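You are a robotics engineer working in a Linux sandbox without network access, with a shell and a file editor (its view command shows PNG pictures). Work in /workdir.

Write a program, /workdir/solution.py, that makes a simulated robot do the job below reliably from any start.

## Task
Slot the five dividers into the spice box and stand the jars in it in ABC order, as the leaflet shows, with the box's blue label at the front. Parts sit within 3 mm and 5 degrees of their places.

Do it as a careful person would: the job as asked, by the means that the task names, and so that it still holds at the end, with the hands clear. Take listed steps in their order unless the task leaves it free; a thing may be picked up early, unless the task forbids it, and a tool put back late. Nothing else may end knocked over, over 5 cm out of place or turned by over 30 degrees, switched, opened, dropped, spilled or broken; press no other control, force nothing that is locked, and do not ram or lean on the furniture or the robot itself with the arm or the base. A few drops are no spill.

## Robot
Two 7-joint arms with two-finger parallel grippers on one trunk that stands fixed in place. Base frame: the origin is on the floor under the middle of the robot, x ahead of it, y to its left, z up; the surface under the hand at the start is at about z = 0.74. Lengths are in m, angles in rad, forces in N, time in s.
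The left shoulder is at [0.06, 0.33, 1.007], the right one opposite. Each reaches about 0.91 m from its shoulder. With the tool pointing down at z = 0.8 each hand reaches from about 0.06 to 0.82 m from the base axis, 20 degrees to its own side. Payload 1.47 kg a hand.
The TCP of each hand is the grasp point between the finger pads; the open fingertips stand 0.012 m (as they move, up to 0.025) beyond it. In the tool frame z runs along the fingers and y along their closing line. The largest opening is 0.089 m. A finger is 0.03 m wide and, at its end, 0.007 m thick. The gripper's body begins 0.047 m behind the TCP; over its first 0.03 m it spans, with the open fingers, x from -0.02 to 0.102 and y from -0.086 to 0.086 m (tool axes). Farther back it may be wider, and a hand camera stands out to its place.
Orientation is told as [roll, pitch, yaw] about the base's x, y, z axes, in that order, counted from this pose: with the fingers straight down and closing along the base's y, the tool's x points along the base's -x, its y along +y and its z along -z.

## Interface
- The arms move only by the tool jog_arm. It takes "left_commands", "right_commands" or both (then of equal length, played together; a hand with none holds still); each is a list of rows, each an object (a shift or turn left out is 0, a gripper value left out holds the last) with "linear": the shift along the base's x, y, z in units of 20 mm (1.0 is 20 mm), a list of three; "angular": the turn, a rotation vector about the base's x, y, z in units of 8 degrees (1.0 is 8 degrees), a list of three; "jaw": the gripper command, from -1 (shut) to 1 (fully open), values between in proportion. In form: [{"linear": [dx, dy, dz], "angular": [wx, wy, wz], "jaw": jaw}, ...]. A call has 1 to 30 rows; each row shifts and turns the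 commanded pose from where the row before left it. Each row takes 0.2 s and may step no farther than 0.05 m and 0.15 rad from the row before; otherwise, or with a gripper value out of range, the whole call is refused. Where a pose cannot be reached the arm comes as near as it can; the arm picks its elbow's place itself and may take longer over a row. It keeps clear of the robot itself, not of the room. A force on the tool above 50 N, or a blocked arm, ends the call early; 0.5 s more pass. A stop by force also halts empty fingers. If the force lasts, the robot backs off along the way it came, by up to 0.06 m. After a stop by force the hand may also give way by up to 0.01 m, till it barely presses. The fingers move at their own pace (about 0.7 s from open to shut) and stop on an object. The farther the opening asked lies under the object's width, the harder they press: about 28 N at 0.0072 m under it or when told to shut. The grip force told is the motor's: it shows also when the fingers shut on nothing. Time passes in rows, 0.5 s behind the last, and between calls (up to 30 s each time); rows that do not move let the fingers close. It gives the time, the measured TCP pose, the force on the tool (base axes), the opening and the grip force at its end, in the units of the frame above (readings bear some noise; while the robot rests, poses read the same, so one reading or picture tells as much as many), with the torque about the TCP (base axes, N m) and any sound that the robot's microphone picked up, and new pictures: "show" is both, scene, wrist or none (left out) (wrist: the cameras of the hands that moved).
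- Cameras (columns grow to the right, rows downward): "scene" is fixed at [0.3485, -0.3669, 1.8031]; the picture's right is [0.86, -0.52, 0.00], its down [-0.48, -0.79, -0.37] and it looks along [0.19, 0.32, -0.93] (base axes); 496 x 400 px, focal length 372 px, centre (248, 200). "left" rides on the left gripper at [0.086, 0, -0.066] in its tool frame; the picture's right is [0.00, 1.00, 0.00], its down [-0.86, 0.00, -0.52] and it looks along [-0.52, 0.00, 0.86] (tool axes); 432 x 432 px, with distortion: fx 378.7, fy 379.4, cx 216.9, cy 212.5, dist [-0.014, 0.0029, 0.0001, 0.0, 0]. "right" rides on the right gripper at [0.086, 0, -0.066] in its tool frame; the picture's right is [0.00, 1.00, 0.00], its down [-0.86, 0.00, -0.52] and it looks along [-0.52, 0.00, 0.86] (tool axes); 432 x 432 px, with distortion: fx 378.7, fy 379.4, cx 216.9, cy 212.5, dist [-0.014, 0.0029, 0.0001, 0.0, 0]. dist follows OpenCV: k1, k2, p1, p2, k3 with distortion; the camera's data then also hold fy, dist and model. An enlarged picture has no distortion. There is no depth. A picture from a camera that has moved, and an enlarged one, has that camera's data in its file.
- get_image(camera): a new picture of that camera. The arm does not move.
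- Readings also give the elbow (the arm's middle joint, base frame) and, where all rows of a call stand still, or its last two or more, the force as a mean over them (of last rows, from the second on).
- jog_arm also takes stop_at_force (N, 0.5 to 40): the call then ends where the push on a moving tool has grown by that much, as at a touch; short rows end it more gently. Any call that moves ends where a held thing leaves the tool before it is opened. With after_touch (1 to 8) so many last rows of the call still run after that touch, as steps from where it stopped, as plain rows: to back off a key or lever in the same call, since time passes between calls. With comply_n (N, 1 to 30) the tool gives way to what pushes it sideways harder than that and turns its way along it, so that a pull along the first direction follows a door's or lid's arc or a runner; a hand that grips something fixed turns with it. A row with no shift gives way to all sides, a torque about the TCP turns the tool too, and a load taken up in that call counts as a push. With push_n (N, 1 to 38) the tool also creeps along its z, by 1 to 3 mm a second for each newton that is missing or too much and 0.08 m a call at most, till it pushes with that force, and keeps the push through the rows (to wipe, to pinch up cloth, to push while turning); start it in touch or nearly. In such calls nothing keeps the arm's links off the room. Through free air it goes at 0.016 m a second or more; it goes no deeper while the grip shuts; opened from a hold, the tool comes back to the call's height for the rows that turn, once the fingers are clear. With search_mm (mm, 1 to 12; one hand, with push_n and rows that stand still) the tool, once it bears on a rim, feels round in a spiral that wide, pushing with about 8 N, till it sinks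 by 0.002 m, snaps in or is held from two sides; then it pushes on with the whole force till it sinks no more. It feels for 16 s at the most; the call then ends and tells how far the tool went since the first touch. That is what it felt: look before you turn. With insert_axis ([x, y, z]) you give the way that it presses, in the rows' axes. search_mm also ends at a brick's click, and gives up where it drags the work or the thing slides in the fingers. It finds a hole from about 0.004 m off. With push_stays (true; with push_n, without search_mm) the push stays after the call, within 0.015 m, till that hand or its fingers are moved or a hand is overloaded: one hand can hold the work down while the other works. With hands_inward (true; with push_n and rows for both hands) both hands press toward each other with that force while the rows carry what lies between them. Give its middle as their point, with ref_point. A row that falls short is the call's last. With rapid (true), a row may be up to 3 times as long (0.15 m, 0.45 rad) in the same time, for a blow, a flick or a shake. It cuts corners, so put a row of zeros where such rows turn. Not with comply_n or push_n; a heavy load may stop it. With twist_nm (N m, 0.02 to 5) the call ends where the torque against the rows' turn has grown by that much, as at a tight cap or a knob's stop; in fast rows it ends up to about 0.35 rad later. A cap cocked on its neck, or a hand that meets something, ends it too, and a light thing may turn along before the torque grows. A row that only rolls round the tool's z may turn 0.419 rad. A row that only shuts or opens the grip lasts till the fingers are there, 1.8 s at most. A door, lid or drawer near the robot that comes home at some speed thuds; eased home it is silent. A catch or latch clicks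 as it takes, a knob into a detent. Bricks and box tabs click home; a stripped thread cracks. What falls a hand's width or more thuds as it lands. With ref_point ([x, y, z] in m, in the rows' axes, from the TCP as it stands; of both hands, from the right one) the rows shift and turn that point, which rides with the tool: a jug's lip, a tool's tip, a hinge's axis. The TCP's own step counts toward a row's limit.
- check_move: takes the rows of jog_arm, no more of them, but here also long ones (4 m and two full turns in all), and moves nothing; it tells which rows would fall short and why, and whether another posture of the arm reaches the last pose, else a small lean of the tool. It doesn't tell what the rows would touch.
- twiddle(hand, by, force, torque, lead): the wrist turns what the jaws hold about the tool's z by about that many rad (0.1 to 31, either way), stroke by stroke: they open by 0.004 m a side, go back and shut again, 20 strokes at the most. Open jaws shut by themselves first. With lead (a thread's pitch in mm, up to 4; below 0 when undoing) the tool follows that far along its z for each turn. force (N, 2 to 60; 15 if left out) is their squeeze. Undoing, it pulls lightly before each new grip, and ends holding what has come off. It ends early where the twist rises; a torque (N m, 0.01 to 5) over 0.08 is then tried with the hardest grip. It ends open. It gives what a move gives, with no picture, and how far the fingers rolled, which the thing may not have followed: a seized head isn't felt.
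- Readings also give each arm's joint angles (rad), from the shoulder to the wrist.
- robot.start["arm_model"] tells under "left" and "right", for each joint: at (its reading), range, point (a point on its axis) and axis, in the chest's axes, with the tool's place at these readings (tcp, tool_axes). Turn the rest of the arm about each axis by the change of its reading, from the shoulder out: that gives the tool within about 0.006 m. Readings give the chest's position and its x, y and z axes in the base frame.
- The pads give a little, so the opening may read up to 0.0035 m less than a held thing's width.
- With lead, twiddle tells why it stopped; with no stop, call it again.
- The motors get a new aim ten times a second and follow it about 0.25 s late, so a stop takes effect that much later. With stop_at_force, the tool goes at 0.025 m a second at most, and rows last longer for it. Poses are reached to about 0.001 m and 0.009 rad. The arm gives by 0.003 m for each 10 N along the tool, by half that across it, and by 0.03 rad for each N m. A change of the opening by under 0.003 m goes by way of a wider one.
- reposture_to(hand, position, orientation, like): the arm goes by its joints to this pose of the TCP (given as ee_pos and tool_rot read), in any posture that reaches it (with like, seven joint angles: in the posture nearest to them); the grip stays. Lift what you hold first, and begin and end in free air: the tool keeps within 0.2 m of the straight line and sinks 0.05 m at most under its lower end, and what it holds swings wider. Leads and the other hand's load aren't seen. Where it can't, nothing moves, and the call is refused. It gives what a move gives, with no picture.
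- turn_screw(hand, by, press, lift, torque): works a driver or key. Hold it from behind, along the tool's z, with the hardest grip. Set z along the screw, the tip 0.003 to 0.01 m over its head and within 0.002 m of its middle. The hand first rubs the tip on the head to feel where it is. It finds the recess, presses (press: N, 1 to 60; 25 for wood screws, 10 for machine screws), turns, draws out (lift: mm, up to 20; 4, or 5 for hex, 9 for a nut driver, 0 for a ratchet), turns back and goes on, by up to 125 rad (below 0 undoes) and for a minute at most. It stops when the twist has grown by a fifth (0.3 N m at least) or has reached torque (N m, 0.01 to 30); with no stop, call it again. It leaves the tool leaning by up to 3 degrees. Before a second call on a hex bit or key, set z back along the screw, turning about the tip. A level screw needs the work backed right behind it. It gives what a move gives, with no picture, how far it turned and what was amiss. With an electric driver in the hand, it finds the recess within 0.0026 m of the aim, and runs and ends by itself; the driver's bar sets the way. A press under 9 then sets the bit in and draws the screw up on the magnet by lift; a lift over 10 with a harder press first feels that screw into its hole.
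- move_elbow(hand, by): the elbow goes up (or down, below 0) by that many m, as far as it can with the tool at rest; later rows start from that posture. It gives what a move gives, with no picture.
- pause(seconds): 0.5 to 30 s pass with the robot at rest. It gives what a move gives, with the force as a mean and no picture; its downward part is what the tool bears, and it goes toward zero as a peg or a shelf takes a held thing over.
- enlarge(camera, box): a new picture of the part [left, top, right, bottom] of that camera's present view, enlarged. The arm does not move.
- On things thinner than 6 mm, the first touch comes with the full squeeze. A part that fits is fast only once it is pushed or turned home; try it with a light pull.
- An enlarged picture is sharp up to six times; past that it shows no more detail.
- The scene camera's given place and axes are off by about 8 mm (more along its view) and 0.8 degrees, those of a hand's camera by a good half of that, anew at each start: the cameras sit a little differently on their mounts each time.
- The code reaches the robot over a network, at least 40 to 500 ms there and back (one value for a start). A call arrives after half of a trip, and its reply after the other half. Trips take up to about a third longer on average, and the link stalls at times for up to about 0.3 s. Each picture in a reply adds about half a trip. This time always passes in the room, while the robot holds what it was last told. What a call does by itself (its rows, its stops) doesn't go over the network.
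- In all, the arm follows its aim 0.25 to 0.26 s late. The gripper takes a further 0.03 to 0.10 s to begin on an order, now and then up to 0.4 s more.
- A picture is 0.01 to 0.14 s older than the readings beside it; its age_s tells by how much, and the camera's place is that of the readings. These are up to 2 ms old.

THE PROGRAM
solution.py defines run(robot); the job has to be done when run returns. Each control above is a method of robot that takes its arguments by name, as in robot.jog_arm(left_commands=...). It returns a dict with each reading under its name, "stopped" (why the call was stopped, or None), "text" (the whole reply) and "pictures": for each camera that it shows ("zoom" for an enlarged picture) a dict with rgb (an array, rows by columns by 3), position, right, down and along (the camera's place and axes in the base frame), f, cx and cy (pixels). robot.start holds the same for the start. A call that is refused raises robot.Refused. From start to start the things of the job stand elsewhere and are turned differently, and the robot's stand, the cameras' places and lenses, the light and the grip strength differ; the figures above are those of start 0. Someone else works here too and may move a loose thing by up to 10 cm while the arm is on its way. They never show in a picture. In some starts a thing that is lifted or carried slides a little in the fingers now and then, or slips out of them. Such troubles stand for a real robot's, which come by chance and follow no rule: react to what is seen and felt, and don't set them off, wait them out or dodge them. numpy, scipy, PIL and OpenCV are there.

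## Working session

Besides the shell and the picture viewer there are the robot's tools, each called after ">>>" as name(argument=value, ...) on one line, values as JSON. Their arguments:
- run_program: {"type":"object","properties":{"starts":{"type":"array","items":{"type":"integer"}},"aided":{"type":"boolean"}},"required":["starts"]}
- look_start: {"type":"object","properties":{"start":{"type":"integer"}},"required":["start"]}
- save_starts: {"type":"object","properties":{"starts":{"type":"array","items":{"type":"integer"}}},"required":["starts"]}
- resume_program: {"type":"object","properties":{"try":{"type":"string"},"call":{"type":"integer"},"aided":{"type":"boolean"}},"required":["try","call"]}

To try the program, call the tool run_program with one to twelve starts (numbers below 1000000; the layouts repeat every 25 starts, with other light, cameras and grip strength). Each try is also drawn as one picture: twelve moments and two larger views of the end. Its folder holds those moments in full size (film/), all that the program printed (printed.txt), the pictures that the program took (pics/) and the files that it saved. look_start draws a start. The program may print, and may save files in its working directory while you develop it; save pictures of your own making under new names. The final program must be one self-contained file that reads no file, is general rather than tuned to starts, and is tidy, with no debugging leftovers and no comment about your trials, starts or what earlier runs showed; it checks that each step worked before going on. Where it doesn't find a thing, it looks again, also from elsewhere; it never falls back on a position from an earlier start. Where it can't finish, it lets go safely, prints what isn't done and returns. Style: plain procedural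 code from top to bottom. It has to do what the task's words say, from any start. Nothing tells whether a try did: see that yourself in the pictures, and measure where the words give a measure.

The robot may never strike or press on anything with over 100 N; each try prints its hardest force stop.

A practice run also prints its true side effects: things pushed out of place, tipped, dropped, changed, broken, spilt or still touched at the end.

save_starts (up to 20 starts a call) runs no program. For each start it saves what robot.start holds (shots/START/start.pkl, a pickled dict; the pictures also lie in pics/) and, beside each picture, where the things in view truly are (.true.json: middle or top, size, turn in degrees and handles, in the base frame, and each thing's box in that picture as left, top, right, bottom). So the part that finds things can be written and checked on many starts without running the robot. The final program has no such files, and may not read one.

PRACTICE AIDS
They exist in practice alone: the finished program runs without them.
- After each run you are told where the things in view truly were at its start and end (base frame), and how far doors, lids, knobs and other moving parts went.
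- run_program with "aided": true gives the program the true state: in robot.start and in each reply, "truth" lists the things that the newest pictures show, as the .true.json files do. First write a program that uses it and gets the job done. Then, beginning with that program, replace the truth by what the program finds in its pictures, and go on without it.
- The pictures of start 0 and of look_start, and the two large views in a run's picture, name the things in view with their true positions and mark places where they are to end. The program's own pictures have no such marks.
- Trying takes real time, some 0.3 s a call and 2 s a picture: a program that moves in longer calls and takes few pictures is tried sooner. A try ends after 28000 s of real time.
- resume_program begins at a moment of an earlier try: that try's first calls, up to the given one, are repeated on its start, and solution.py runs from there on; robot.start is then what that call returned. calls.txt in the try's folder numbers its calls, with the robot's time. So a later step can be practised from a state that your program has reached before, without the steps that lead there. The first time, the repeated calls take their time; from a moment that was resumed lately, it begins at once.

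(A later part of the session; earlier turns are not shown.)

```bash
cd /workdir; cat src/g_room.py src/g_spot.py src/h_look.py
```

```text
# ---------------------------------------------------------------- room for the hand

def prism(pose, half, top, radius=0.0):
    """An upright obstacle with a rectangular footprint, grown by a radius."""
    return [*pose, *half, radius, top]


def box_prisms(box):
    walls = [prism(box, BOX_HALF, BOX_FLOOR)]
    for sign in (1, -1):
        x, y = sign * (BOX_HALF - BOX_WALL / 2)
        walls.append(prism(combine(box, (x, 0, 0)), (BOX_WALL / 2, BOX_HALF[1]), BOX_RIM))
        walls.append(prism(combine(box, (0, y, 0)), (BOX_HALF[0], BOX_WALL / 2), BOX_RIM))
    return walls


def rack_prisms():
    rails = [prism(combine(state["rack"], (x, 0, 0)), (0.008, 0.092), TABLE + 0.03) for x in (-0.06, 0.06)]
    return rails + [prism(state["rack"], (0.068, 0.092), TABLE + 0.008)]


def divider_prism(kind, pose):
    return prism(pose, (DIVIDER_LENGTH[kind] / 2, DIVIDER_THICK / 2), BOX_RIM if in_box(pose) else RACKED_TOP)


def cell(name):
    line, column = divmod(list(JARS).index(name), 4)
    return combine(state["box"], ((column - 1.5) * PITCH, (1 - line) * PITCH, 0.0))


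def in_box(point, margin=0.0):
    return (np.abs(local(state["box"], at_height(point, 0))[:2]) < BOX_HALF + margin).all()


def lid_height(pose):
    return (BOX_FLOOR if in_box(pose) else TABLE) + JAR_HEIGHT


def jar_prism(pose):
    return prism(pose, (0.0, 0.0), lid_height(pose), JAR_RADIUS)


def obstacles(without=None):
    """All that stands on the table, but for the jar of that name or the racked divider of that number."""
    found = box_prisms(state["box"]) + rack_prisms()
    found += [divider_prism(kind, combine(state["box"], spot)) for kind, spot in state["fitted"]]
    found += [divider_prism(RACK_ORDER[key], pose) for key, pose in state["racked"].items() if key != without]
    return found + [jar_prism(pose) for key, pose in state["jars"].items() if key != without]


def thinner(prisms, by):
    """The same obstacles with the boards among them made smaller, so that the hand may brush those."""
    return [[*rest, radius or -by, top - by] for *rest, radius, top in prisms]


def gaps(points, prisms):
    """The distance of each point (rows) from each prism (columns), roughly; below zero inside."""
    x, y, yaw, half_x, half_y, radius, top = np.array(prisms).T
    flat = (points[:, :1] - x + 1j * (points[:, 1:2] - y)) * np.exp(-1j * yaw)
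    along, across = np.abs(flat.real) - half_x, np.abs(flat.imag) - half_y
    beside = np.hypot(np.maximum(along, 0), np.maximum(across, 0)) + np.minimum(np.maximum(along, across), 0)
    return np.maximum(beside - radius, points[:, 2:] - top)


def on_map(field, points):
    index = np.rint((points[..., :2] - MAP_MIDDLE[:2] + MAP_HALF) / MAP_PIXEL).astype(int)
    return field[np.clip(index[..., 1], 0, field.shape[0] - 1), np.clip(index[..., 0], 0, field.shape[1] - 1)]


@functools.lru_cache(maxsize=None)
def hand_points(opening):
    blocks = hand_blocks(opening)
    return np.concatenate([block_points(*block, 0.005 if k in (0, 5) else 0.012) for k, block in enumerate(blocks)])


def room(tool, opening, prisms):
    """The hand's least distance from these obstacles, the table, the leaflet and the walls."""
    points = tool[0] + hand_points(opening) @ tool[1].T
    ground = on_map(state["heights"], points)
    over_ground = ((points[:, 2] - ground) * np.where(ground > TABLE, 0.5, 1.0)).min()
    low = points[points[:, 2] < 0.85]
    return min(over_ground, gaps(low, prisms).min()) if len(low) else over_ground


def map_table(views):
    """Note where the table's top is and how high the leaflet stands; beside the table there may be walls."""
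    grid = table_grid(TABLE)
    bare, seen_any = False, False
    for view in views:
        shades, seen = shades_at(dict(view, rgb=cv2.blur(view["rgb"], (3, 3))), grid)
        bare, seen_any = bare | (seen & is_bare(shades)), seen_any | seen
    bare = binary_opening(bare, np.ones((5, 5)))
    known = gaps(grid.reshape(-1, 3) + UP * -1, obstacles()).min(1).reshape(bare.shape) < 0.03
    unknown = binary_opening(seen_any & ~bare & ~known, np.ones((12, 6)))
    behind_table = (np.cumsum(bare, axis=1) > 25) & (grid[..., 0] > 0.6)
    rise = 2.1 * MAP_PIXEL * np.cumsum(np.maximum.accumulate(unknown & behind_table, axis=1), axis=1)
    state["heights"] = TABLE + np.minimum(cv2.dilate(rise, np.ones((11, 3))), 0.28)
    state["surface"] = binary_closing(bare | known, np.ones((9, 9))) & (state["heights"] == TABLE)
    right, left = state["sides"] = grid[state["surface"].sum(1) > 20, 0, 1][[0, -1]]
    state["heights"][(grid[..., 1] < right - 0.03) | (grid[..., 1] > left + 0.03)] = WALL_HEIGHT


def free_spots(prisms):
    """Places on the table where a jar could wait, with room all round."""
    spots = table_grid(TABLE)[::5, ::5].reshape(-1, 3)
    spots = spots[on_map(binary_erosion(state["surface"], np.ones((41, 41))), spots)]
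    return spots[gaps(spots - UP, prisms).min(1) > JAR_RADIUS + 0.035]


# ---------------------------------------------------------------- finding a part in any pose

def grips_on(point, slopes, up, depth, width, plunge=0.0):
    """Grips in a part's frame, with the camera to either side; up is the direction that is up when it is set down.

    The fingers come in from that side, at these angles (degrees) to the part's x, and the TCP stays that far short
    of the point. With a plunge they go on by that much, or till they touch what the part lies on.
    """
    grips, x = [], np.eye(3)[0]
    for slope, flip in itertools.product(np.radians(slopes), (1, -1)):
        fingers, closing = -math.cos(slope) * x - math.sin(slope) * up, flip * np.cross(x, up)
        axes = np.stack([np.cross(closing, fingers), closing, fingers], 1)
        grips.append({"point": np.array(point) - depth * fingers, "axes": axes, "along": point[0], "up": up,
                      "width": width, "opening": max(width + 0.012, 0.022), "plunge": plunge})
    return grips


def divider_model(kind):
    """A divider with x along it and z toward its top.

    Its edges are rows of a point, a direction and the normals of the two faces that meet there. Its paints are
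    spots with the shade they have, its turns leave it looking the same, and a find scores over "sure".
    """
    half, (x, y, z) = np.array([DIVIDER_LENGTH[kind], DIVIDER_THICK, DIVIDER_HEIGHT]) / 2, np.eye(3)
    edges, spots, grips = [], [], []
    for face, sign in itertools.product((y, -y), (1, -1)):
        edges += [(half * (t * x + face + sign * z), x, face, sign * z) for t in np.linspace(-0.92, 0.92, 8)]
        edges += [(half * (sign * x + face + t * z), z, face, sign * x) for t in np.linspace(-0.7, 0.7, 4)]
        for notch, depth in itertools.product(*NOTCHES[kind]):
            edges.append((half * face + (notch + sign * 0.0027) * x + depth * z, z, face, face))
        spots += [half * (t * face[1] * x + 0.85 * sign * z) for t in (0.13, 0.65, 0.92)]
    for along in (0.0, 0.03, 0.06, half[0] - 0.012, half[0] + 0.002):
        grips += grips_on((along, 0.0, 0.012), (90, 76, 64, 104), z, 0.012, DIVIDER_THICK)
        for sign in (1, -1)[:1 + (along > 0)]:
            grips += grips_on((sign * along, half[1], 0.0), (90, 78, 102), y, fingertip(0.052), DIVIDER_HEIGHT, 0.009)
    return {"name": kind + " divider", "round": False, "half": half, "edges": np.array(edges), "sure": 0.68,
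            "paints": [(np.array(spots), *WOODS[kind], 0.09)], "grips": grips, "turns": [np.eye(3), rotation(math.pi * z)]}


def jar_model(name):
    """A jar with x from its foot to its lid; its edges are those seen from its y side."""
    half, (x, y, z) = np.array([JAR_HEIGHT / 2, JAR_RADIUS, JAR_RADIUS]), np.eye(3)
    stations = np.r_[-0.033:0.016:0.008, 0.026, 0.034]
    edges = [(t * x + side * JAR_RADIUS * z, x, y, y) for t in stations for side in (1, -1)]
    for angle in np.radians(np.arange(15, 360, 30)):
        out = math.sin(angle) * y + math.cos(angle) * z
        rings = (-0.039, 0.0195, -x), (0.013, JAR_RADIUS, out), (0.023, LID_RADIUS, out), (0.039, 0.0205, x)
        edges += [(t * x + radius * out, np.cross(x, out), out, end) for t, radius, end in rings]
    around = JAR_RADIUS * np.array([y, 0.7 * (y + z), 0.7 * (y - z)])
    coats = (around + 0.031 * x, JARS[name][0]), (np.r_[around - 0.03 * x, around + 0.008 * x], SPICES[name])
    paints = [(spots, colour, colour[:2], 0.1 + 0.15 * math.hypot(*colour[:2])) for spots, colour in coats]
    places = (0.024, (0, 20, 40, 52, 70, 90)), (0.0, (70, 90, 110)), (-0.024, (90, 110, 128, 140))
    grips = [grip for along, slopes in places for grip in grips_on((along, 0.0, 0.0), slopes, y, 0.012, 2 * JAR_RADIUS)]
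    grips += [dict(grip, up=-x) for grip in grips_on((-0.024, 0.0, 0.0), [180], y, 0.012, 2 * JAR_RADIUS)]
    grips += [dict(grips[0], point=0.003 * y, axes=np.stack([-flip * z, flip * x, -y], 1), width=JAR_HEIGHT,
                   opening=FULL_OPENING) for flip in (1, -1)]
    return {"name": name + " jar", "round": True, "half": half, "edges": np.array(edges), "sure": 0.54, "grips": grips,
            "paints": paints, "turns": rotation(np.radians(np.arange(0, 360, 15))[:, None] * x)}


def rim_model():
    points, normals = box_outline()
    ups = np.tile(UP, (len(points), 1))
    return {"round": False, "paints": [], "edges": np.stack([points, np.cross(normals, UP), ups, ups], 1)}


def edge_field(view, prisms):
    """The picture's edges as complex numbers of twice their normal's angle; the known boards' count half."""
    weight = cv2.erode(view["clear"], np.ones((3, 3)))
    for x, y, yaw, half_x, half_y, radius, top in prisms:
        if min(half_x, half_y) < 0.006 and radius == 0:
            signs = np.array([(1, 1, 1), (1, -1, 1), (-1, -1, 1), (-1, 1, 1)])
            corners = place((x, y, yaw), signs * [half_x, half_y, top])
            cv2.polylines(weight, [np.rint(project(view, corners)).astype(np.int32)], True, 0.5, 3)
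    slope = edge_slopes(view["rgb"])
    return weight * slope / (cv2.dilate(np.abs(slope), np.ones((3, 3))) + 0.001)


def likeness(view, colour, drift, allowed):
    """How like a shade each pixel is, from -1 to 1; glare and shadow may shift the shade along the drift."""
    error = shade(cv2.blur(view["rgb"], (3, 3))) - state["table shade"][view["hand"]] - colour
    shift = np.clip(error[..., :2] @ drift / np.dot(drift, drift), -0.4, 0.6)
    misfit = np.dstack([(error[..., :2] - shift[..., None] * drift) / allowed, 0.9 * error[..., 2]])
    return (view["clear"] * (2 / (1 + (misfit ** 2).sum(2)) - 1)).astype(np.float32)


def smoothed(field, blur):
    """An edge field as two planes, blurred, with its crests kept about one high."""
    return cv2.GaussianBlur(np.dstack([field.real, field.imag]), (0, 0), blur) * max(0.55 * blur, 1)


def pose_scores(view, field, paints, model, centres, axes, least_seen=1.0):
    """How well poses of a part fit a view's edges and colours; at least that share of its edges is to be in view."""
    sight = unit(camera(view)[0] - centres)
    if model["round"]:
        across = unit(np.cross(axes[..., 0], sight))
        axes = np.stack([axes[..., 0], np.cross(across, axes[..., 0]), across], -1)
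    to_base, sight, edges = axes.transpose(0, 2, 1), (sight[:, None] @ axes)[:, 0], model["edges"]
    points = centres[:, None] + edges[:, 0] @ to_base
    pixels = project(view, points)
    along = (project(view, points + 0.001 * edges[:, 1] @ to_base) - pixels) @ [1, 1j]
    weight = np.abs(along) * ((sight @ edges[:, 2].T > 0) | (sight @ edges[:, 3].T > 0))
    agree = -(sample(field, pixels) @ [1, 1j] * np.exp(-2j * np.angle(along))).real
    counted = np.maximum((weight * sample(view["clear"], pixels)).sum(1), least_seen * weight.sum(1))
    score = (weight * agree).sum(1) / counted
    for paint, (spots, *_) in zip(paints, model["paints"]):
        score += 0.3 / len(paints) * sample(paint, project(view, centres[:, None] + spots @ to_base)).mean(1)
    return score


def sunk(model, centres, axes, prisms):
    """How deep each pose puts the part into the table or into these obstacles."""
    half = model["half"]
    spine = centres[:, None] + np.linspace(-0.8, 0.8, 5)[:, None] * half[0] * axes[:, None, :, 0]
    inside = 0.6 * half[1] - gaps(spine.reshape(-1, 3), prisms).min(1).reshape(-1, 5).mean(1)
    down = np.abs(axes[:, 2]) * half
    girth = np.hypot(down[:, 1], down[:, 2]) if model["round"] else down[:, 1] + down[:, 2]
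    return np.maximum(inside, 0) + np.maximum(TABLE + down[:, 0] + girth - centres[:, 2], 0)


def edge_guesses(view, field, paints, model, random, count=20000):
    """Random poses that lay one of the part's long edges on an edge in the picture, beside its colour."""
    weight = np.abs(field) ** 2 * (cv2.dilate(np.max(paints, 0), np.ones((9, 9))) + 1.05) ** 2
    rows, columns = np.divmod(random.choice(weight.size, count, p=(weight / weight.sum()).ravel()), weight.shape[1])
    origin, axes = camera(view)
    rays = np.c_[(np.c_[columns, rows] - view["centre"]) / view["focal"], np.ones(count)] @ axes.T
    angle = np.angle(smoothed(field, 1.5)[rows, columns] @ [1, 1j]) / 2
    level = unit(np.cross(np.cross(rays, np.c_[-np.sin(angle), np.cos(angle)] @ axes[:, :2].T), UP))
    tilt, roll = random.normal(size=(2, count, 1)) * random.integers(2, size=(2, count, 1))
    tilt *= 0.8 if model["round"] else 0.3
    long = unit(np.cos(tilt) * level + np.sin(tilt) * unit(rays)) * random.choice([-1, 1], (count, 1))
    wide = unit(np.cross(long, UP)) * random.choice([-1, 1], (count, 1))
    if not model["round"]:
        wide[::2] = unit(UP - long * long[:, 2:] + 0.4 * roll * wide)[::2]
    height = TABLE + model["half"][1] + model["half"][2] * wide[:, 2] + 0.11 * random.random(count) ** 2
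    points = origin + rays * ((height - origin[2]) / np.minimum(rays[:, 2], -0.1))[:, None]
    centres = points + random.uniform(-1, 1, (count, 1)) * model["half"][0] * long - model["half"][2] * wide
    return centres, np.stack([long, np.cross(wide, long), wide], -1)


def nudged(centres, axes, size, model, random):
    """Poses shifted and turned about an edge at random, each in a few of its six ways, and now and then turned over."""
    count = len(centres)
    steps = size * random.standard_t(3, (count, 6)) * (random.random((count, 6)) < 0.35) * [3, 1.5, 1, 2, 1, 1]
    turns, pivots = rotation(steps[:, 3:] / model["half"][[2, 0, 0]]), model["half"] * random.integers(-1, 2, (count, 3))
    flips = rotation(math.pi * np.eye(3)[random.integers(2, size=count)] * (random.random((count, 1)) < 0.06))
    shifts = (steps[:, :3] + pivots)[..., None] - turns @ pivots[..., None]
    return centres + (axes @ shifts)[..., 0], axes @ turns @ flips


def slid_in_depth(centres, axes, size, model, views, random):
    """Poses with each end slid at random along the line of sight of one view, in which they look much as before."""
    eyes = random.choice([camera(view)[0] for view in views], (len(centres), 1))
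    ends = centres[:, None] + np.array([[1], [-1]]) * model["half"][0] * axes[:, None, :, 0]
    ends += unit(ends - eyes) * 4 * size * random.standard_t(3, (len(centres), 2, 1))
    return ends.mean(1), rotation(np.cross(axes[..., 0], unit(ends[:, 0] - ends[:, 1]))) @ axes


def locate(views, model, prisms):
    """The pose (middle, axes) in which a part fits these views best, and its score.

    Many guesses are bettered side by side, on ever sharper edges, while the poorer ones are left behind.
    """
    random = np.random.default_rng(0)
    sharp = [edge_field(view, [] if model["round"] else prisms) for view in views]
    paints = [[likeness(view, *paint[1:]) for paint in model["paints"]] for view in views]

    def rate(centres, axes, fields):
        fits = [pose_scores(*sight, model, centres, axes) for sight in zip(views, fields, paints)]
        return np.mean(fits, 0) - 30 * sunk(model, centres, axes, prisms)

    guesses = [edge_guesses(*sight, model, random) for sight in zip(views, sharp, paints)]
    scores = np.concatenate([rate(*guess, [smoothed(field, 4.0) for field in sharp]) for guess in guesses])
    centres, axes = map(np.concatenate, zip(*guesses))
    for blur, kept, size in SEARCH_STAGES:
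        fields, order = [smoothed(field, blur) for field in sharp], np.argsort(-scores)
        distinct = np.sort(np.unique(np.rint(centres[order] / (8 * size)), axis=0, return_index=True)[1])
        centres, axes = centres[order[distinct[:kept]]], axes[order[distinct[:kept]]]
        scores, parents = rate(centres, axes, fields), np.arange(2400) % len(centres)
        for generation in range(10):
            if generation % 3 == 1:
                children = slid_in_depth(centres[parents], axes[parents], size, model, views, random)
            else:
                children = nudged(centres[parents], axes[parents], size, model, random)
            for parent, *child in zip(parents, rate(*children, fields), *children):
                if child[0] > scores[parent]:
                    scores[parent], centres[parent], axes[parent] = child
    return (centres[scores.argmax()], axes[scores.argmax()]), scores.max()


def seen_shift(view, model, pose, direction, most):
    """How far a close view shows a part shifted from its pose in this direction; None if it doesn't show it."""
    steps = np.linspace(-most, most, 61)
    scores = pose_scores(view, smoothed(edge_field(view, []), 2.0), [], model, pose[0] + steps[:, None] * direction,
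                         np.tile(pose[1], (len(steps), 1, 1)), 0.1)
    note('  hover', model.get("name"), round(scores.max(), 2), round(1000 * steps[scores.argmax()], 1))  #dbg
    return steps[scores.argmax()] if scores.max() > 0.25 else None


# ---------------------------------------------------------------- looking

def look(hand):
    picture = state["robot"].get_image(camera=hand)["pictures"][hand]
    keep(hand, picture, None)  #dbg
    return make_view(hand, picture, reading(hand, "gripper_width"))


def view_pose(hand, target, distance, wrist=0.0, slant=(0.0, 0.0)):
    """A tool pose whose camera looks at the target with this slant, or as near to that as the arm can."""
    out = bearing(hand, target)
    for change in sorted(np.arange(-0.5, 0.9, 0.05), key=abs):
        for twist in (0.0, 0.5, -0.5, 1.0, -1.0):
            lean = np.array(slant) + change * toward(out)[:2]
            axes = tool_axes(out + wrist + twist, lean) @ rotation([0.0, CAMERA_SLANT, 0.0])
            tool = target - distance * tool_axes(0, lean)[:, 2] - axes @ CAMERA_PLACE, axes
            if tool[0][2] > TRAVEL_HEIGHT and reaches(hand, *tool) and wrist_bend(hand, *tool) > 0.3:
                if room(tool, FULL_OPENING, [FAR_AWAY]) > 0.012:
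                    return tool
    return None


def look_at(hand, target, distance, wrist=0.0, slant=(0.0, 0.0)):
    """Look at a target with the empty hand; gives a list with the view, which is empty if the arm can't."""
    right, left = state["sides"]
    target = np.array([target[0], np.clip(target[1], right + 0.18, left - 0.18), target[2]])
    goal = view_pose(hand, target, distance, wrist, slant)
    if goal is None:
        return []
    use(hand)
    travel(hand, goal, opening=FULL_OPENING, within=0.03)
    return [look(hand)]


def nearer_hand(point):
    return "left" if point[1] > 0 else "right"


def look_over(hand, spots):
    return [view for x, y in spots for view in look_at(hand, (x, y, TABLE), 0.56)]


def spot_box(views):
    score, pose = best_match(wood_map(views, BOX_RIM - 0.007), box_pattern)
    note('spot box', round(score, 2), pose.round(3))  #dbg
    return pose if score > 0.55 else None


def calibrate_hand(hand, views, box_known):
    """Calibrate a hand's camera on the box, which is looked at from several sides."""
    for distance in (0.32, 0.38, 0.44):
        middle = at_height(state["box"], BOX_RIM)
        for wrist, slant in ((-2.0, 0.45), (0.0, 0.0), (2.0, 0.45)):
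            views = views + look_at(hand, middle, distance, wrist, -slant * toward(bearing(hand, middle) + wrist)[:2])
        box, agreeing = calibrate(hand, views, state["box"], box_known)
        note('calibrated', hand, round(agreeing, 2), box.round(4), (1000 * state["mount"][hand]).round(1))  #dbg
        if agreeing > 0.6:
            state["box"] = box
            return views
        state["mount"][hand], box_known = np.zeros(7), False
        views = look_at(hand, middle, 0.56)
        box = spot_box(views)
        state["box"] = state["box"] if box is None else box
    raise RuntimeError(f"the {hand} camera could not be calibrated on the box")


def label_share(views, side):
    """How much of the label's place on a long wall (side: 1 or -1 along the box's y) is not wood; None if unseen."""
    grid = grid_points((0.052, 0.009), 0.003, 0)
    points = place(state["box"], np.dstack([grid[..., 0], grid[..., 2] + side * BOX_HALF[1], grid[..., 1] + 0.77]))
    normal = side * toward(state["box"][2] + math.pi / 2)
    shares = []
    for view in views:
        shades, seen = shades_at(view, points)
        if seen.mean() > 0.6 and unit(view["origin"] - points[3, 17]) @ normal > 0.22:
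            shares.append(1 - is_wood(shades)[seen].mean())
    return min(shares, default=None)


def find_label(views):
    """Turn the box's frame so that its y runs from the label's wall to the back."""
    for side in (-1, 1):
        normal = side * toward(state["box"][2] + math.pi / 2)
        wall = at_height(state["box"], 0.77) + BOX_HALF[1] * normal
        if label_share(views, side) is None:
            hand = nearer_hand(wall + 0.2 * normal)
            facing = wrap(angle_of(normal) - bearing(hand, wall))
            views = views + look_at(hand, wall, 0.33, np.clip(facing, -2.0, 2.0), -0.45 * normal[:2])
    front, back = (0.5 if share is None else share for share in (label_share(views, -1), label_share(views, 1)))
    note('label', front, back)  #dbg
    if abs(front - back) < 0.25:
        raise RuntimeError("the box's label was not found")
    if back > front:
        state["box"] = combine(state["box"], (0, 0, math.pi))


def measure_box(hand):
    """Look at the box from above and note its pose; if it has been moved, search for it. Gives the views."""
    guess = state["box"]
    for wrist in (0.0, 1.3, -1.3):
        views = look_at(hand, at_height(guess, BOX_RIM), 0.32, wrist)
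        pose = fit_outline(views, guess, box_outline()) if views else None
        if pose is not None:
            note('box', hand, (1000 * (pose - state["box"])).round(1))  #dbg
            state["box"] = pose
            return views
        pose = spot_box(look_at(hand, at_height(guess, BOX_RIM), 0.52, wrist))
        if pose is not None:
            guess = np.r_[pose[:2], guess[2] + wrap(2 * (pose[2] - guess[2])) / 2]
    raise RuntimeError("the box was not found")


def spot_rack(views):
    """The rack's rough pose in these views."""
    field = wood_map(views, RACKED_TOP - 0.01)
    field[(np.abs(local(state["box"], table_grid(0))[..., :2]) < BOX_HALF + 0.012).all(-1)] = -1
    return best_match(field, rack_pattern)[1]


def find_rack(guess):
    """Look at the rack from above and note its pose, which the two long dividers in it give."""
    for wrist in (0.0, 1.3, -1.3, 0.6):
        views = look_at("right", at_height(guess, RACKED_TOP), 0.42, wrist)
        guess = spot_rack(views) if views else guess
        ends = [fit_outline(views, combine(guess, (0, y, 0)), divider_outline("long")) if views else None
                for y in (-RACK_PITCH, RACK_PITCH)]
        if ends[0] is not None and ends[1] is not None:
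            state["rack"] = rack = np.mean(ends, 0)
            note('rack found', rack.round(4), (1000 * (ends[1] - ends[0])).round(1))  #dbg
            state["racked"] = {k: combine(rack, (0, (k - 2) * RACK_PITCH, 0)) for k in range(len(RACK_ORDER))}
            return
    raise RuntimeError("the dividers were not found")


def note_jars(views):
    """Note the jars that these views show standing on the table or the box's floor; gives their names.

    A lid that is read best at a greater height belongs to a jar that stands on the dividers or on other jars.
    """
    best, on_lids = {}, (TABLE + BOX_FLOOR) / 2 + JAR_HEIGHT
    for view, floor in itertools.product(views, (TABLE, BOX_FLOOR, BOX_RIM, on_lids)):
        for name, (pose, fit) in lids_in(view, floor + JAR_HEIGHT).items():
            perched = floor > BOX_FLOOR
            if fit > best.get(name, [0.0])[0] and (perched or in_box(pose) == (floor == BOX_FLOOR)):
                best[name] = fit, pose, perched
    found = {name: pose for name, (_, pose, perched) in best.items() if not perched}
    state["jars"].update(found)
    return set(found)


def survey():
    """Find the box, the dividers, the jars and the free table, and calibrate both hand cameras."""
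    views = {}
    for hand, spots in SURVEY_SPOTS.items():
        views[hand] = look_over(hand, spots)
        state["table shade"][hand] = table_shade(views[hand])
    state["box"] = spot_box(views["left"] + views["right"])
    if state["box"] is None:
        state["box"] = spot_box(look_over("left", [(0.6, 0.1)]) + look_over("right", [(0.6, -0.1), (0.6, -0.3)]))
    if state["box"] is None:
        raise RuntimeError("the box was not found")
    close = calibrate_hand("right", views["right"], False)
    find_rack(spot_rack(views["right"] + views["left"]))
    close += calibrate_hand("left", views["left"], True)
    find_label(close)
    note_jars(close)
    for x, y in ((0.55, 0.25), (0.78, 0.15), (0.78, 0.4), (0.5, 0.45), (0.45, 0.05)):
        if len(state["jars"]) < len(JARS):
            note_jars(look_at("left", (x, y, TABLE), 0.42, 0.8))
    note('jars', {k: v.round(3).tolist() for k, v in state["jars"].items()})  #dbg
    map_table(close + views["right"] + views["left"])
```

```bash
cd /workdir; cat src/h_pick.py src/i_jars.py
```

```text
# ---------------------------------------------------------------- picking up a part in any pose

def holds(hand, width):
    """Whether the fingers, whose pads give a little, are shut on a thing of this width."""
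    return width - 0.0037 < reading(hand, "gripper_width") < width + 0.004


def withdraw(hand, opening):
    """Open the fingers and lift the hand clear, and note where that was."""
    set_opening(hand, opening)
    point, axes = state["aim"][hand] = tool_pose(hand)
    state["let go at"] = point
    move(hand, [(at_height(point, max(point[2] + 0.02, TRAVEL_HEIGHT)), axes)], 0.08, rest=1)


def on_part(pose, grip):
    """The tool pose for a grip that is given in a part's frame."""
    return pose[0] + pose[1] @ grip["point"], pose[1] @ grip["axes"]


def backed(tool, distance):
    return shifted(tool, -distance * tool[1][:, 2])


def effort(hand, pose, grip, prisms):
    """What it costs a hand to hold a part at this pose, in tilt, stretch, twist and lack of room; None if it can't."""
    tool = on_part(pose, grip)
    tilt = math.acos(np.clip(-tool[1][2, 2], -1, 1))
    tools = [tool, backed(tool, 0.07), shifted(tool, 0.09 * UP)]
    if tilt > 1.0 or not all(reaches(hand, *each, FULL_STRETCH) for each in tools):
        return None
    free = min(room(backed(tool, distance), grip["opening"], prisms) for distance in (0.0, 0.03, 0.07))
    stretch = max(np.linalg.norm(wrist_span(hand, *each)) for each in tools)
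    failures = sum(np.linalg.norm(tool[0] - point) < 0.01 and np.allclose(tool[1], axes, atol=0.2)
                   for point, axes in state["failed"])
    cost = tilt ** 2 + 6 * max(stretch - 0.61, 0) + 0.02 * wrist_angle(hand, *tool) ** 2 + 100 * max(0.004 - free, 0)
    return cost + failures if free > 0.0005 else None


def ways_to_grip(model, pose, prisms):
    """The ways to grip a part at this pose, easiest first, as (effort, hand, the grip's number, the part's pose)."""
    options, poses = [], [(pose[0], pose[1] @ turn) for turn in model["turns"]]
    for hand, (number, grip) in itertools.product(SHOULDER, enumerate(model["grips"])):
        ways = [(effort(hand, turned, grip, prisms), hand, number, turned) for turned in poses]
        options += sorted((way for way in ways if way[0] is not None), key=lambda way: way[0])[:1]
    return sorted(options, key=lambda way: way[0])


def resting_poses(hand, model, grip, up, near, prisms):
    """Poses on the free table, the nearest first, at which this grip can leave a part with that direction up."""
    spots = free_spots(prisms)
    distances = np.array([np.linalg.norm(spots[:, :2] - shoulder[:2], axis=1) for shoulder in SHOULDER.values()])
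    spots, attitude = spots[np.abs(distances - 0.5).min(0) < 0.14], rotation(np.cross(up, UP) * math.pi / 2)
    for spot in spots[np.argsort(np.linalg.norm(spots[:, :2] - near[:2], axis=1))][:400:5]:
        for heading in np.radians(np.arange(0, 360, 30)):
            pose = spot + abs(model["half"] @ up) * UP, rotation(heading * UP) @ attitude
            spine = spot + np.linspace(-1, 1, 7)[:, None] * model["half"][0] * pose[1][:, 0]
            if gaps(spine - UP, prisms).min() > 0.05 and on_map(state["surface"], spine + (spine - spot) * 0.2).all():
                if effort(hand, pose, grip, prisms) is not None:
                    yield pose


def plan_pick(model, pose, prisms, onward):
    """Choose how to grip a part; onward holds the effort that follows for each hand and grip that can place it.

    Gives the hand, the grip's number and the part's pose. If none of those grips can be had, it gives another
    one with a resting pose where they can, or at least one in the open; if there's no grip at all, None.
    """
    options, into_the_open = ways_to_grip(model, pose, prisms), []
    direct = [option for option in options if option[1:3] in onward]
    if direct:
        return *min(direct, key=lambda option: option[0] + onward[option[1:3]][0])[1:], None
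    for _, hand, number, turned in options[:8]:
        grip = model["grips"][number]
        rests = list(itertools.islice(resting_poses(hand, model, grip, grip["up"], pose[0], prisms), 0, 50, 5))
        following = [(option[0] + onward[option[1:3]][0], rest) for rest in rests
                     for option in ways_to_grip(model, rest, prisms) if option[1:3] in onward]
        if following:
            return hand, number, turned, min(following, key=lambda way: way[0])[1]
        into_the_open += [(hand, number, turned, rest) for rest in rests]
    return into_the_open[0] if into_the_open else None


def take_part(hand, model, pose, grip, lift):
    """Look at a part from close by, grip it and lift it; gives the grip as made, or None if it isn't in the hand."""
    tool, state["let go at"] = on_part(pose, grip), pose[0]
    state["failed"].append(tool)
    use(hand)
    if travel(hand, backed(tool, 0.07), max(TRAVEL_HEIGHT, tool[0][2] + lift), opening=grip["opening"]):
        return None
    across = pose[1][:, 2] if model["round"] else tool[1][:, 1]
    shift = seen_shift(look(hand), model, pose, across, 0.025 if model["round"] else 0.002)
    if shift is None:
        return None
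    tool = shifted(tool, shift * across * model["round"])
    if not (move(hand, [backed(tool, 0.06), tool], 0.05, stop_at_force=5.0) or settle(hand, tool, 0.001, 3)):
        if grip["plunge"] and move(hand, [backed(tool, -grip["plunge"])], 0.01, stop_at_force=2.0):
            move(hand, [backed(tool_pose(hand), 0.0015)], rest=1)
        set_opening(hand, 0.0)
        point, axes = tool_pose(hand)
        note('gripped', reading(hand, 'gripper_width'), (1000 * (point - tool[0]) @ axes).round(1), reading(hand, 'wrist_force'), reading(hand, 'ft_torque'))  #dbg
        look(hand)  #dbg
        if holds(hand, grip["width"]):
            state["failed"].pop()
            offset, pitch = (point - tool[0]) @ tool[1] * [1, 0, 1], turn_between(tool[1], axes) @ tool[1] * [0, 1, 0]
            move(hand, [shifted(tool, lift * UP)], 0.06, rest=1)
            if holds(hand, grip["width"]):
                return dict(grip, point=grip["point"] + grip["axes"] @ offset, axes=grip["axes"] @ rotation(pitch))
    note('LOST', model["name"], reading(hand, 'gripper_width'), tool_pose(hand)[0] - tool[0])  #dbg
    withdraw(hand, grip["opening"])
    return None


def put_part_down(hand, grip, poses):
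    """Lower the held part till it touches, at the first of these poses that the arm gets to, and let go of it."""
    for pose in poses:
        tool = on_part(pose, grip)
        if holds(hand, grip["width"]) and not travel(hand, shifted(tool, 0.09 * UP), TURNING_HEIGHT, 0.15):
            near = shifted(tool, 0.01 * UP)
            if not (move(hand, [near], 0.05, stop_at_force=3.0) or settle(hand, near, 0.001, 2)):
                move(hand, [shifted(tool, -0.008 * UP)], 0.015, stop_at_force=2.0)
            break
    note('put down', (1000 * (tool_pose(hand)[0] - tool[0])).round(1), reading(hand, 'gripper_width'))  #dbg
    withdraw(hand, grip["opening"])


def look_around(spot, turn):
    """Views of a place from three sides."""
    hand, target = nearer_hand(spot + [0.0, 0.05, 0.0]), at_height(spot, TABLE + 0.03)
    return [view for wrist, slant in ((turn + 1.3, 0.35), (turn, 0.0), (turn - 1.3, 0.35))
            for view in look_at(hand, target, 0.38, wrist, -slant * toward(bearing(hand, target) + wrist)[:2])]


def find_part(model, key, near):
    """Search for a jar (key: its name) or a divider (key: its number), around this place first and then farther off.

    Gives its pose; for a jar that is seen standing it notes that and gives None.
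    """
    grid = [np.array([x, y, 0.0]) for x in (0.38, 0.58, 0.78) for y in np.linspace(-0.5, 0.5, 6)]
    grid.sort(key=lambda spot: np.linalg.norm(spot[:2] - near[:2]))
    best, sure = (0.0, None), model["sure"]
    for spot in [at_height(near, 0.0)] + grid:
        for turn in (0.0, 0.6):
            views = look_around(spot, turn)
            if key in note_jars(views):
                return None
            pose, score = locate(views, model, obstacles(key)) if len(views) > 1 else (None, 0.0)
            note('located', model["name"], spot.round(2), round(score, 2), pose and (pose[0].round(3), pose[1][2].round(2)))  #dbg
            if score < sure - 0.25:
                break
            confirmed = min(score, best[0]) > sure - 0.15 and np.linalg.norm(pose[0] - best[1][0]) < 0.003
            best = max(best, (score, pose), key=lambda found: found[0])
            if confirmed or score > sure and np.linalg.norm(pose[0][:2] - spot[:2]) < 0.1:
                return best[1]
            spot = pose[0]
        if best[0] > sure:
            break
    if best[0] < sure - 0.2:
        raise RuntimeError(f"the {model['name']} was not found")
    return best[1]


# ---------------------------------------------------------------- handling jars

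def grasp_as_made(hand, pose):
    """The tool's present pose in the frame of a thing that the fingers have just centred between them."""
    point, axes = tool_pose(hand)
    across = unit(axes[:, 1] * [1, 1, 0])
    middle = at_height(pose, 0) + across * (across @ (point - at_height(pose, 0)))
    return local((*middle[:2], pose[2]), point), rotation(-pose[2] * UP) @ axes


def jar_grasps(tilt):
    """Tool poses on a jar that stands on the table, in its own frame, all round at this tilt."""
    turns = [tool_axes(heading, tilt * toward(heading)[:2]) for heading in np.radians(np.arange(0, 360, 15))]
    return [((TABLE + JAR_HEIGHT - 0.015) * UP - 0.012 * axes[:, 2], axes) for axes in turns]


def on_jar(pose, grasp):
    return on_thing(pose, grasp, lid_height(pose) - TABLE - JAR_HEIGHT)


def before_jar(tool):
    """Where the hand looks at a jar before it closes in."""
    return shifted(tool, 0.05 * (1 + tool[1][2, 2]) * UP - 0.05 * tool[1][:, 2])


def carried(tool, grasp):
    """The tool over this pose, high enough for its jar to pass over the others."""
    return at_height(tool[0], grasp[0][2] + JAR_HEIGHT + 0.02), tool[1]


def jar_ease(hand, pose, grasp, prisms):
    """How well the hand can hold a jar at this pose: its room, a little less for a strained arm; below 0 if not."""
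    tool = on_jar(pose, grasp)
    if not all(reaches(hand, *t, FULL_STRETCH) for t in (tool, before_jar(tool), carried(tool, grasp))):
        return -1.0
    strain = max(np.linalg.norm(wrist_span(hand, *carried(tool, grasp))) - 0.6, 0.0)
    free = min(room(tool, JAR_OPENING, prisms), room(before_jar(tool), JAR_OPENING, prisms), 0.01)
    return free - 0.0015 if free < 0.002 else free * (1 - 12 * strain - 0.05 * abs(wrist_angle(hand, *tool))) + 0.001


def plan_into_cell(name):
    """The hand and the upright grasp that take a jar straight to its cell, or None."""
    prisms, best = obstacles(name), (0.001, None)
    for hand in SHOULDER:
        for grasp in jar_grasps(0.0):
            at_cell = jar_ease(hand, cell(name), grasp, prisms)
            if at_cell > best[0]:
                at_jar = jar_ease(hand, state["jars"][name], grasp, prisms)
                best = max(best, (min(at_cell, at_jar), (hand, grasp, cell(name))), key=lambda b: b[0])
        if best[0] > 0.004:
            break
    return best[1]


def plan_aside(name, keep_clear=()):
    """The hand, the grasp and the free spot for bringing a jar within the left hand's easy reach, or None."""
    pose, prisms = state["jars"][name], obstacles(name)
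    spots = free_spots(prisms + list(keep_clear))
    spots = spots[np.abs(np.linalg.norm(spots[:, :2] - SHOULDER["left"][:2], axis=1) - 0.53) < 0.11]
    spots = spots[np.argsort(np.linalg.norm(spots[:, :2] - pose[:2], axis=1))]
    for tilt in np.radians([0, 15, 30, 45, 58]):
        options = [(jar_ease(hand, pose, grasp, prisms), hand, grasp)
                   for hand, grasp in itertools.product(SHOULDER, jar_grasps(tilt))]
        for ease, hand, grasp in sorted(options, key=lambda option: -option[0])[:4]:
            for spot in spots[:400:3] if ease > 0.002 else []:
                for turn in (0.0, 0.5, -0.5, 1.0, -1.0, 1.5, -1.5):
                    goal = np.r_[spot[:2], wrap(pose[2] + turn)]
                    if jar_ease(hand, goal, grasp, prisms) > 0.005:
                        return hand, grasp, goal
    return None


def right_jar(name, pose):
    """Pick up a jar that has fallen and stand it on a free spot, or first lay it where that can be done."""
    model, prisms, onward = jar_model(name), obstacles(name), {}
    pose = pose[0], pose[1] @ rotation([math.atan2(pose[1][2, 2], pose[1][2, 1]), 0.0, 0.0])
    if pose[1][2, 0] > 0.97 and pose[0][2] < BOX_FLOOR + JAR_HEIGHT / 2 + 0.004:
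        pose = pose[0], pose[1] @ rotation(math.pi * UP)
    for hand, (number, grip) in itertools.product(SHOULDER, enumerate(model["grips"])):
        from_the_lid = grip["axes"][0, 2] < -0.6
        for rest in resting_poses(hand, model, grip, np.eye(3)[0], pose[0], prisms) if from_the_lid else []:
            cost = effort(hand, rest, grip, prisms)
            if cost < 1.2:
                onward[hand, number] = cost, rest
                break
    plan = plan_pick(model, pose, prisms, onward)
    if plan is None:
        make_room(name, pose[0], [prism(at_height(pose[0], 0), (0, 0), 1.0, 0.08)])
        state["let go at"] = pose[0]
        return
    hand, number, pose, rest = plan
    note('right jar', name, hand, number, np.degrees(heading_and_lean(on_part(pose, model["grips"][number])[1])[1]).round(), rest is None)  #dbg
    made = take_part(hand, model, pose, model["grips"][number], 0.09)
    if made is not None:
        put_part_down(hand, made, [rest or onward[hand, number][1], pose])


def find_jar(name, near):
    """Find a jar, which may have been moved or have fallen, and see to it that it stands."""
    for _ in range(10):
        if name in note_jars(look_at(nearer_hand(near + [0.0, 0.12, 0.0]), at_height(near, TABLE + 0.04), 0.38)):
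            return
        pose = find_part(jar_model(name), name, near)
        if pose is None:
            return
        state["jars"].pop(name, None)
        right_jar(name, pose)
        near = state["let go at"]
    raise RuntimeError(f"the fallen {name} jar could not be stood up")


def take_jar(hand, name, grasp):
    """Look at a jar from close by, grip it and lift it; gives the grasp as made, or None if it isn't in the hand."""
    pose = state["jars"][name]
    use(hand)
    if travel(hand, before_jar(on_jar(pose, grasp)), opening=JAR_OPENING):
        return None
    seen = lids_in(look(hand), lid_height(pose))
    note('take', name, hand, pose.round(3), np.degrees(heading_and_lean(on_jar(pose, grasp)[1])[0]).round(), np.degrees(np.linalg.norm(heading_and_lean(grasp[1])[1])).round(), {k: round(float(v[1]), 2) for k, v in seen.items()}, name in seen and (1000 * (seen[name][0] - pose)).round(1))  #dbg
    if name not in seen or np.linalg.norm(seen[name][0][:2] - pose[:2]) > 0.005:
        return None
    state["jars"][name] = seen[name][0]
    if abs(wrap(seen[name][0][2] - pose[2])) > 0.12:
        return None
    pose = seen[name][0]
    tool = on_jar(pose, grasp)
    if move(hand, [tool], 0.05, stop_at_force=5.0) or settle(hand, tool, 0.0015, 2):
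        withdraw(hand, JAR_OPENING)
        return None
    set_opening(hand, 0.0)
    if holds(hand, 2 * JAR_RADIUS):
        made = grasp_as_made(hand, pose)
        made = shifted(made, (TABLE + JAR_HEIGHT - lid_height(pose)) * UP)
        move(hand, [carried(tool, grasp)], 0.08, rest=1)
        if holds(hand, 2 * JAR_RADIUS):
            return made
    note('LOST', name, reading(hand, 'gripper_width'), tool_pose(hand)[0] - tool[0])  #dbg
    withdraw(hand, JAR_OPENING)
    return None


def lower_jar(hand, grasp, goal):
    """Carry the held jar over a pose and lower it till it touches; gives whether it stands on the floor there."""
    tool = on_jar(goal, grasp)
    above, near = carried(tool, grasp), shifted(tool, 0.008 * UP)
    if travel(hand, above, above[0][2], 0.15) or settle(hand, above, 0.0015, 2):
        return False
    look(hand)  #dbg
    if not (move(hand, [near], 0.05, stop_at_force=3.0) or settle(hand, near, 0.0008, 3)):
        move(hand, [shifted(tool, -0.005 * UP)], 0.015, stop_at_force=2.5)
    note('set', (1000 * (tool_pose(hand)[0] - tool[0])).round(1), reading(hand, 'wrist_force'), reading(hand, 'gripper_width'))  #dbg
    return tool_pose(hand)[0][2] < tool[0][2] + 0.02


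def set_jar_down(hand, name, grasp, goal):
    """Stand the held jar at a pose, or else back where it came from; gives whether it is seen standing after."""
    for spot in (goal, state["jars"][name]):
        down = lower_jar(hand, grasp, spot)
        if not holds(hand, 2 * JAR_RADIUS):
            break
        if down:
            state["jars"][name] = state["let go at"] = spot
            set_opening(hand, JAR_OPENING)
            move(hand, [before_jar(on_jar(spot, grasp))], 0.06, rest=1)
            seen = note_jars([look(hand)])
            note('stood', name, name in seen, (1000 * local(spot, at_height(state["jars"][name], 0))[:2]).round(1), np.degrees(wrap(state["jars"][name][2] - spot[2])).round(1))  #dbg
            return name in seen
    note('LOST in carry', name, reading(hand, 'gripper_width'), tool_pose(hand)[0])  #dbg
    withdraw(hand, JAR_OPENING)
    return False


def shift_jar(name, plan):
    """Move a jar as planned; if it isn't seen standing after that, find it."""
    hand, grasp, goal = plan
    state["let go at"] = state["jars"][name]
    made = take_jar(hand, name, grasp)
    if made is None or not set_jar_down(hand, name, made, goal):
        find_jar(name, state["let go at"])


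def make_room(key, spot, keep_clear):
    """Bring the nearest of the jars that stand around a part to a free spot outside these prisms."""
    distances = {name: np.linalg.norm(pose[:2] - spot[:2]) + 0.05 * in_box(pose)
                 for name, pose in state["jars"].items()}
    for name in sorted(distances, key=distances.get)[:5]:
        plan = plan_aside(name, keep_clear) if name != key and distances[name] < 0.2 else None
        if plan is not None:
            note('make room', name, plan[0], plan[2].round(3))  #dbg
            return shift_jar(name, plan)
    raise RuntimeError(f"a part at {spot[:2].round(2)} is out of reach")


def set_aside(name, keep_clear=()):
    """Bring a jar to a free spot; if its neighbours are in the hand's way, bring one of them instead."""
    pose, plan = state["jars"][name], plan_aside(name, keep_clear)
    note('aside', name, plan and (plan[0], plan[2].round(3)))  #dbg
    if plan is None:
        make_room(name, pose, list(keep_clear) + [prism(pose, (0, 0), 1.0, 0.08)])
    else:
        shift_jar(name, plan)


def in_place(name, within):
    """Whether a jar was last seen that near the middle of its cell, and turned by 1.6 degrees a mm of that at most."""
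    if name not in state["jars"]:
        return False
    error = state["jars"][name] - cell(name)
    return np.linalg.norm(error[:2]) < within and abs(wrap(error[2])) < 28 * within


def stand_jar(name):
    """Stand a jar in its cell, with its label to the front."""
    for attempt in range(12):
        if name not in state["jars"]:
            find_jar(name, np.array([0.6, 0.25, 0.0]))
        if in_place(name, 0.0018 if attempt < 5 else 0.0025):
            return
        if attempt > 1:
            note_jars(measure_box("left"))
        in_cell = [jar for jar, pose in state["jars"].items() if np.linalg.norm((pose - cell(name))[:2]) < 0.03]
        in_way = next((jar for jar in in_cell if jar != name), None)
        plan = None if in_way else plan_into_cell(name)
        if plan is None:
            set_aside(in_way or name)
        else:
            shift_jar(name, plan)
    raise RuntimeError(f"the {name} jar could not be stood in its cell")


def stand_jars():
    """Stand the jars in the box in ABC order, then look at all of them and put right what has shifted."""
    waiting = list(JARS)
    measure_box("left")
    for _ in range(4):
        for name in waiting:
            stand_jar(name)
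        for name in sorted(set(JARS) - note_jars(measure_box("left"))):
            find_jar(name, state["jars"][name])
        waiting = [name for name in JARS if not in_place(name, 0.0025)]
        note('final', waiting, max(round(1000 * np.linalg.norm((state["jars"][n] - cell(n))[:2]), 1) for n in JARS))  #dbg
        if not waiting:
            return
    raise RuntimeError("some jars do not stay in their places")
```

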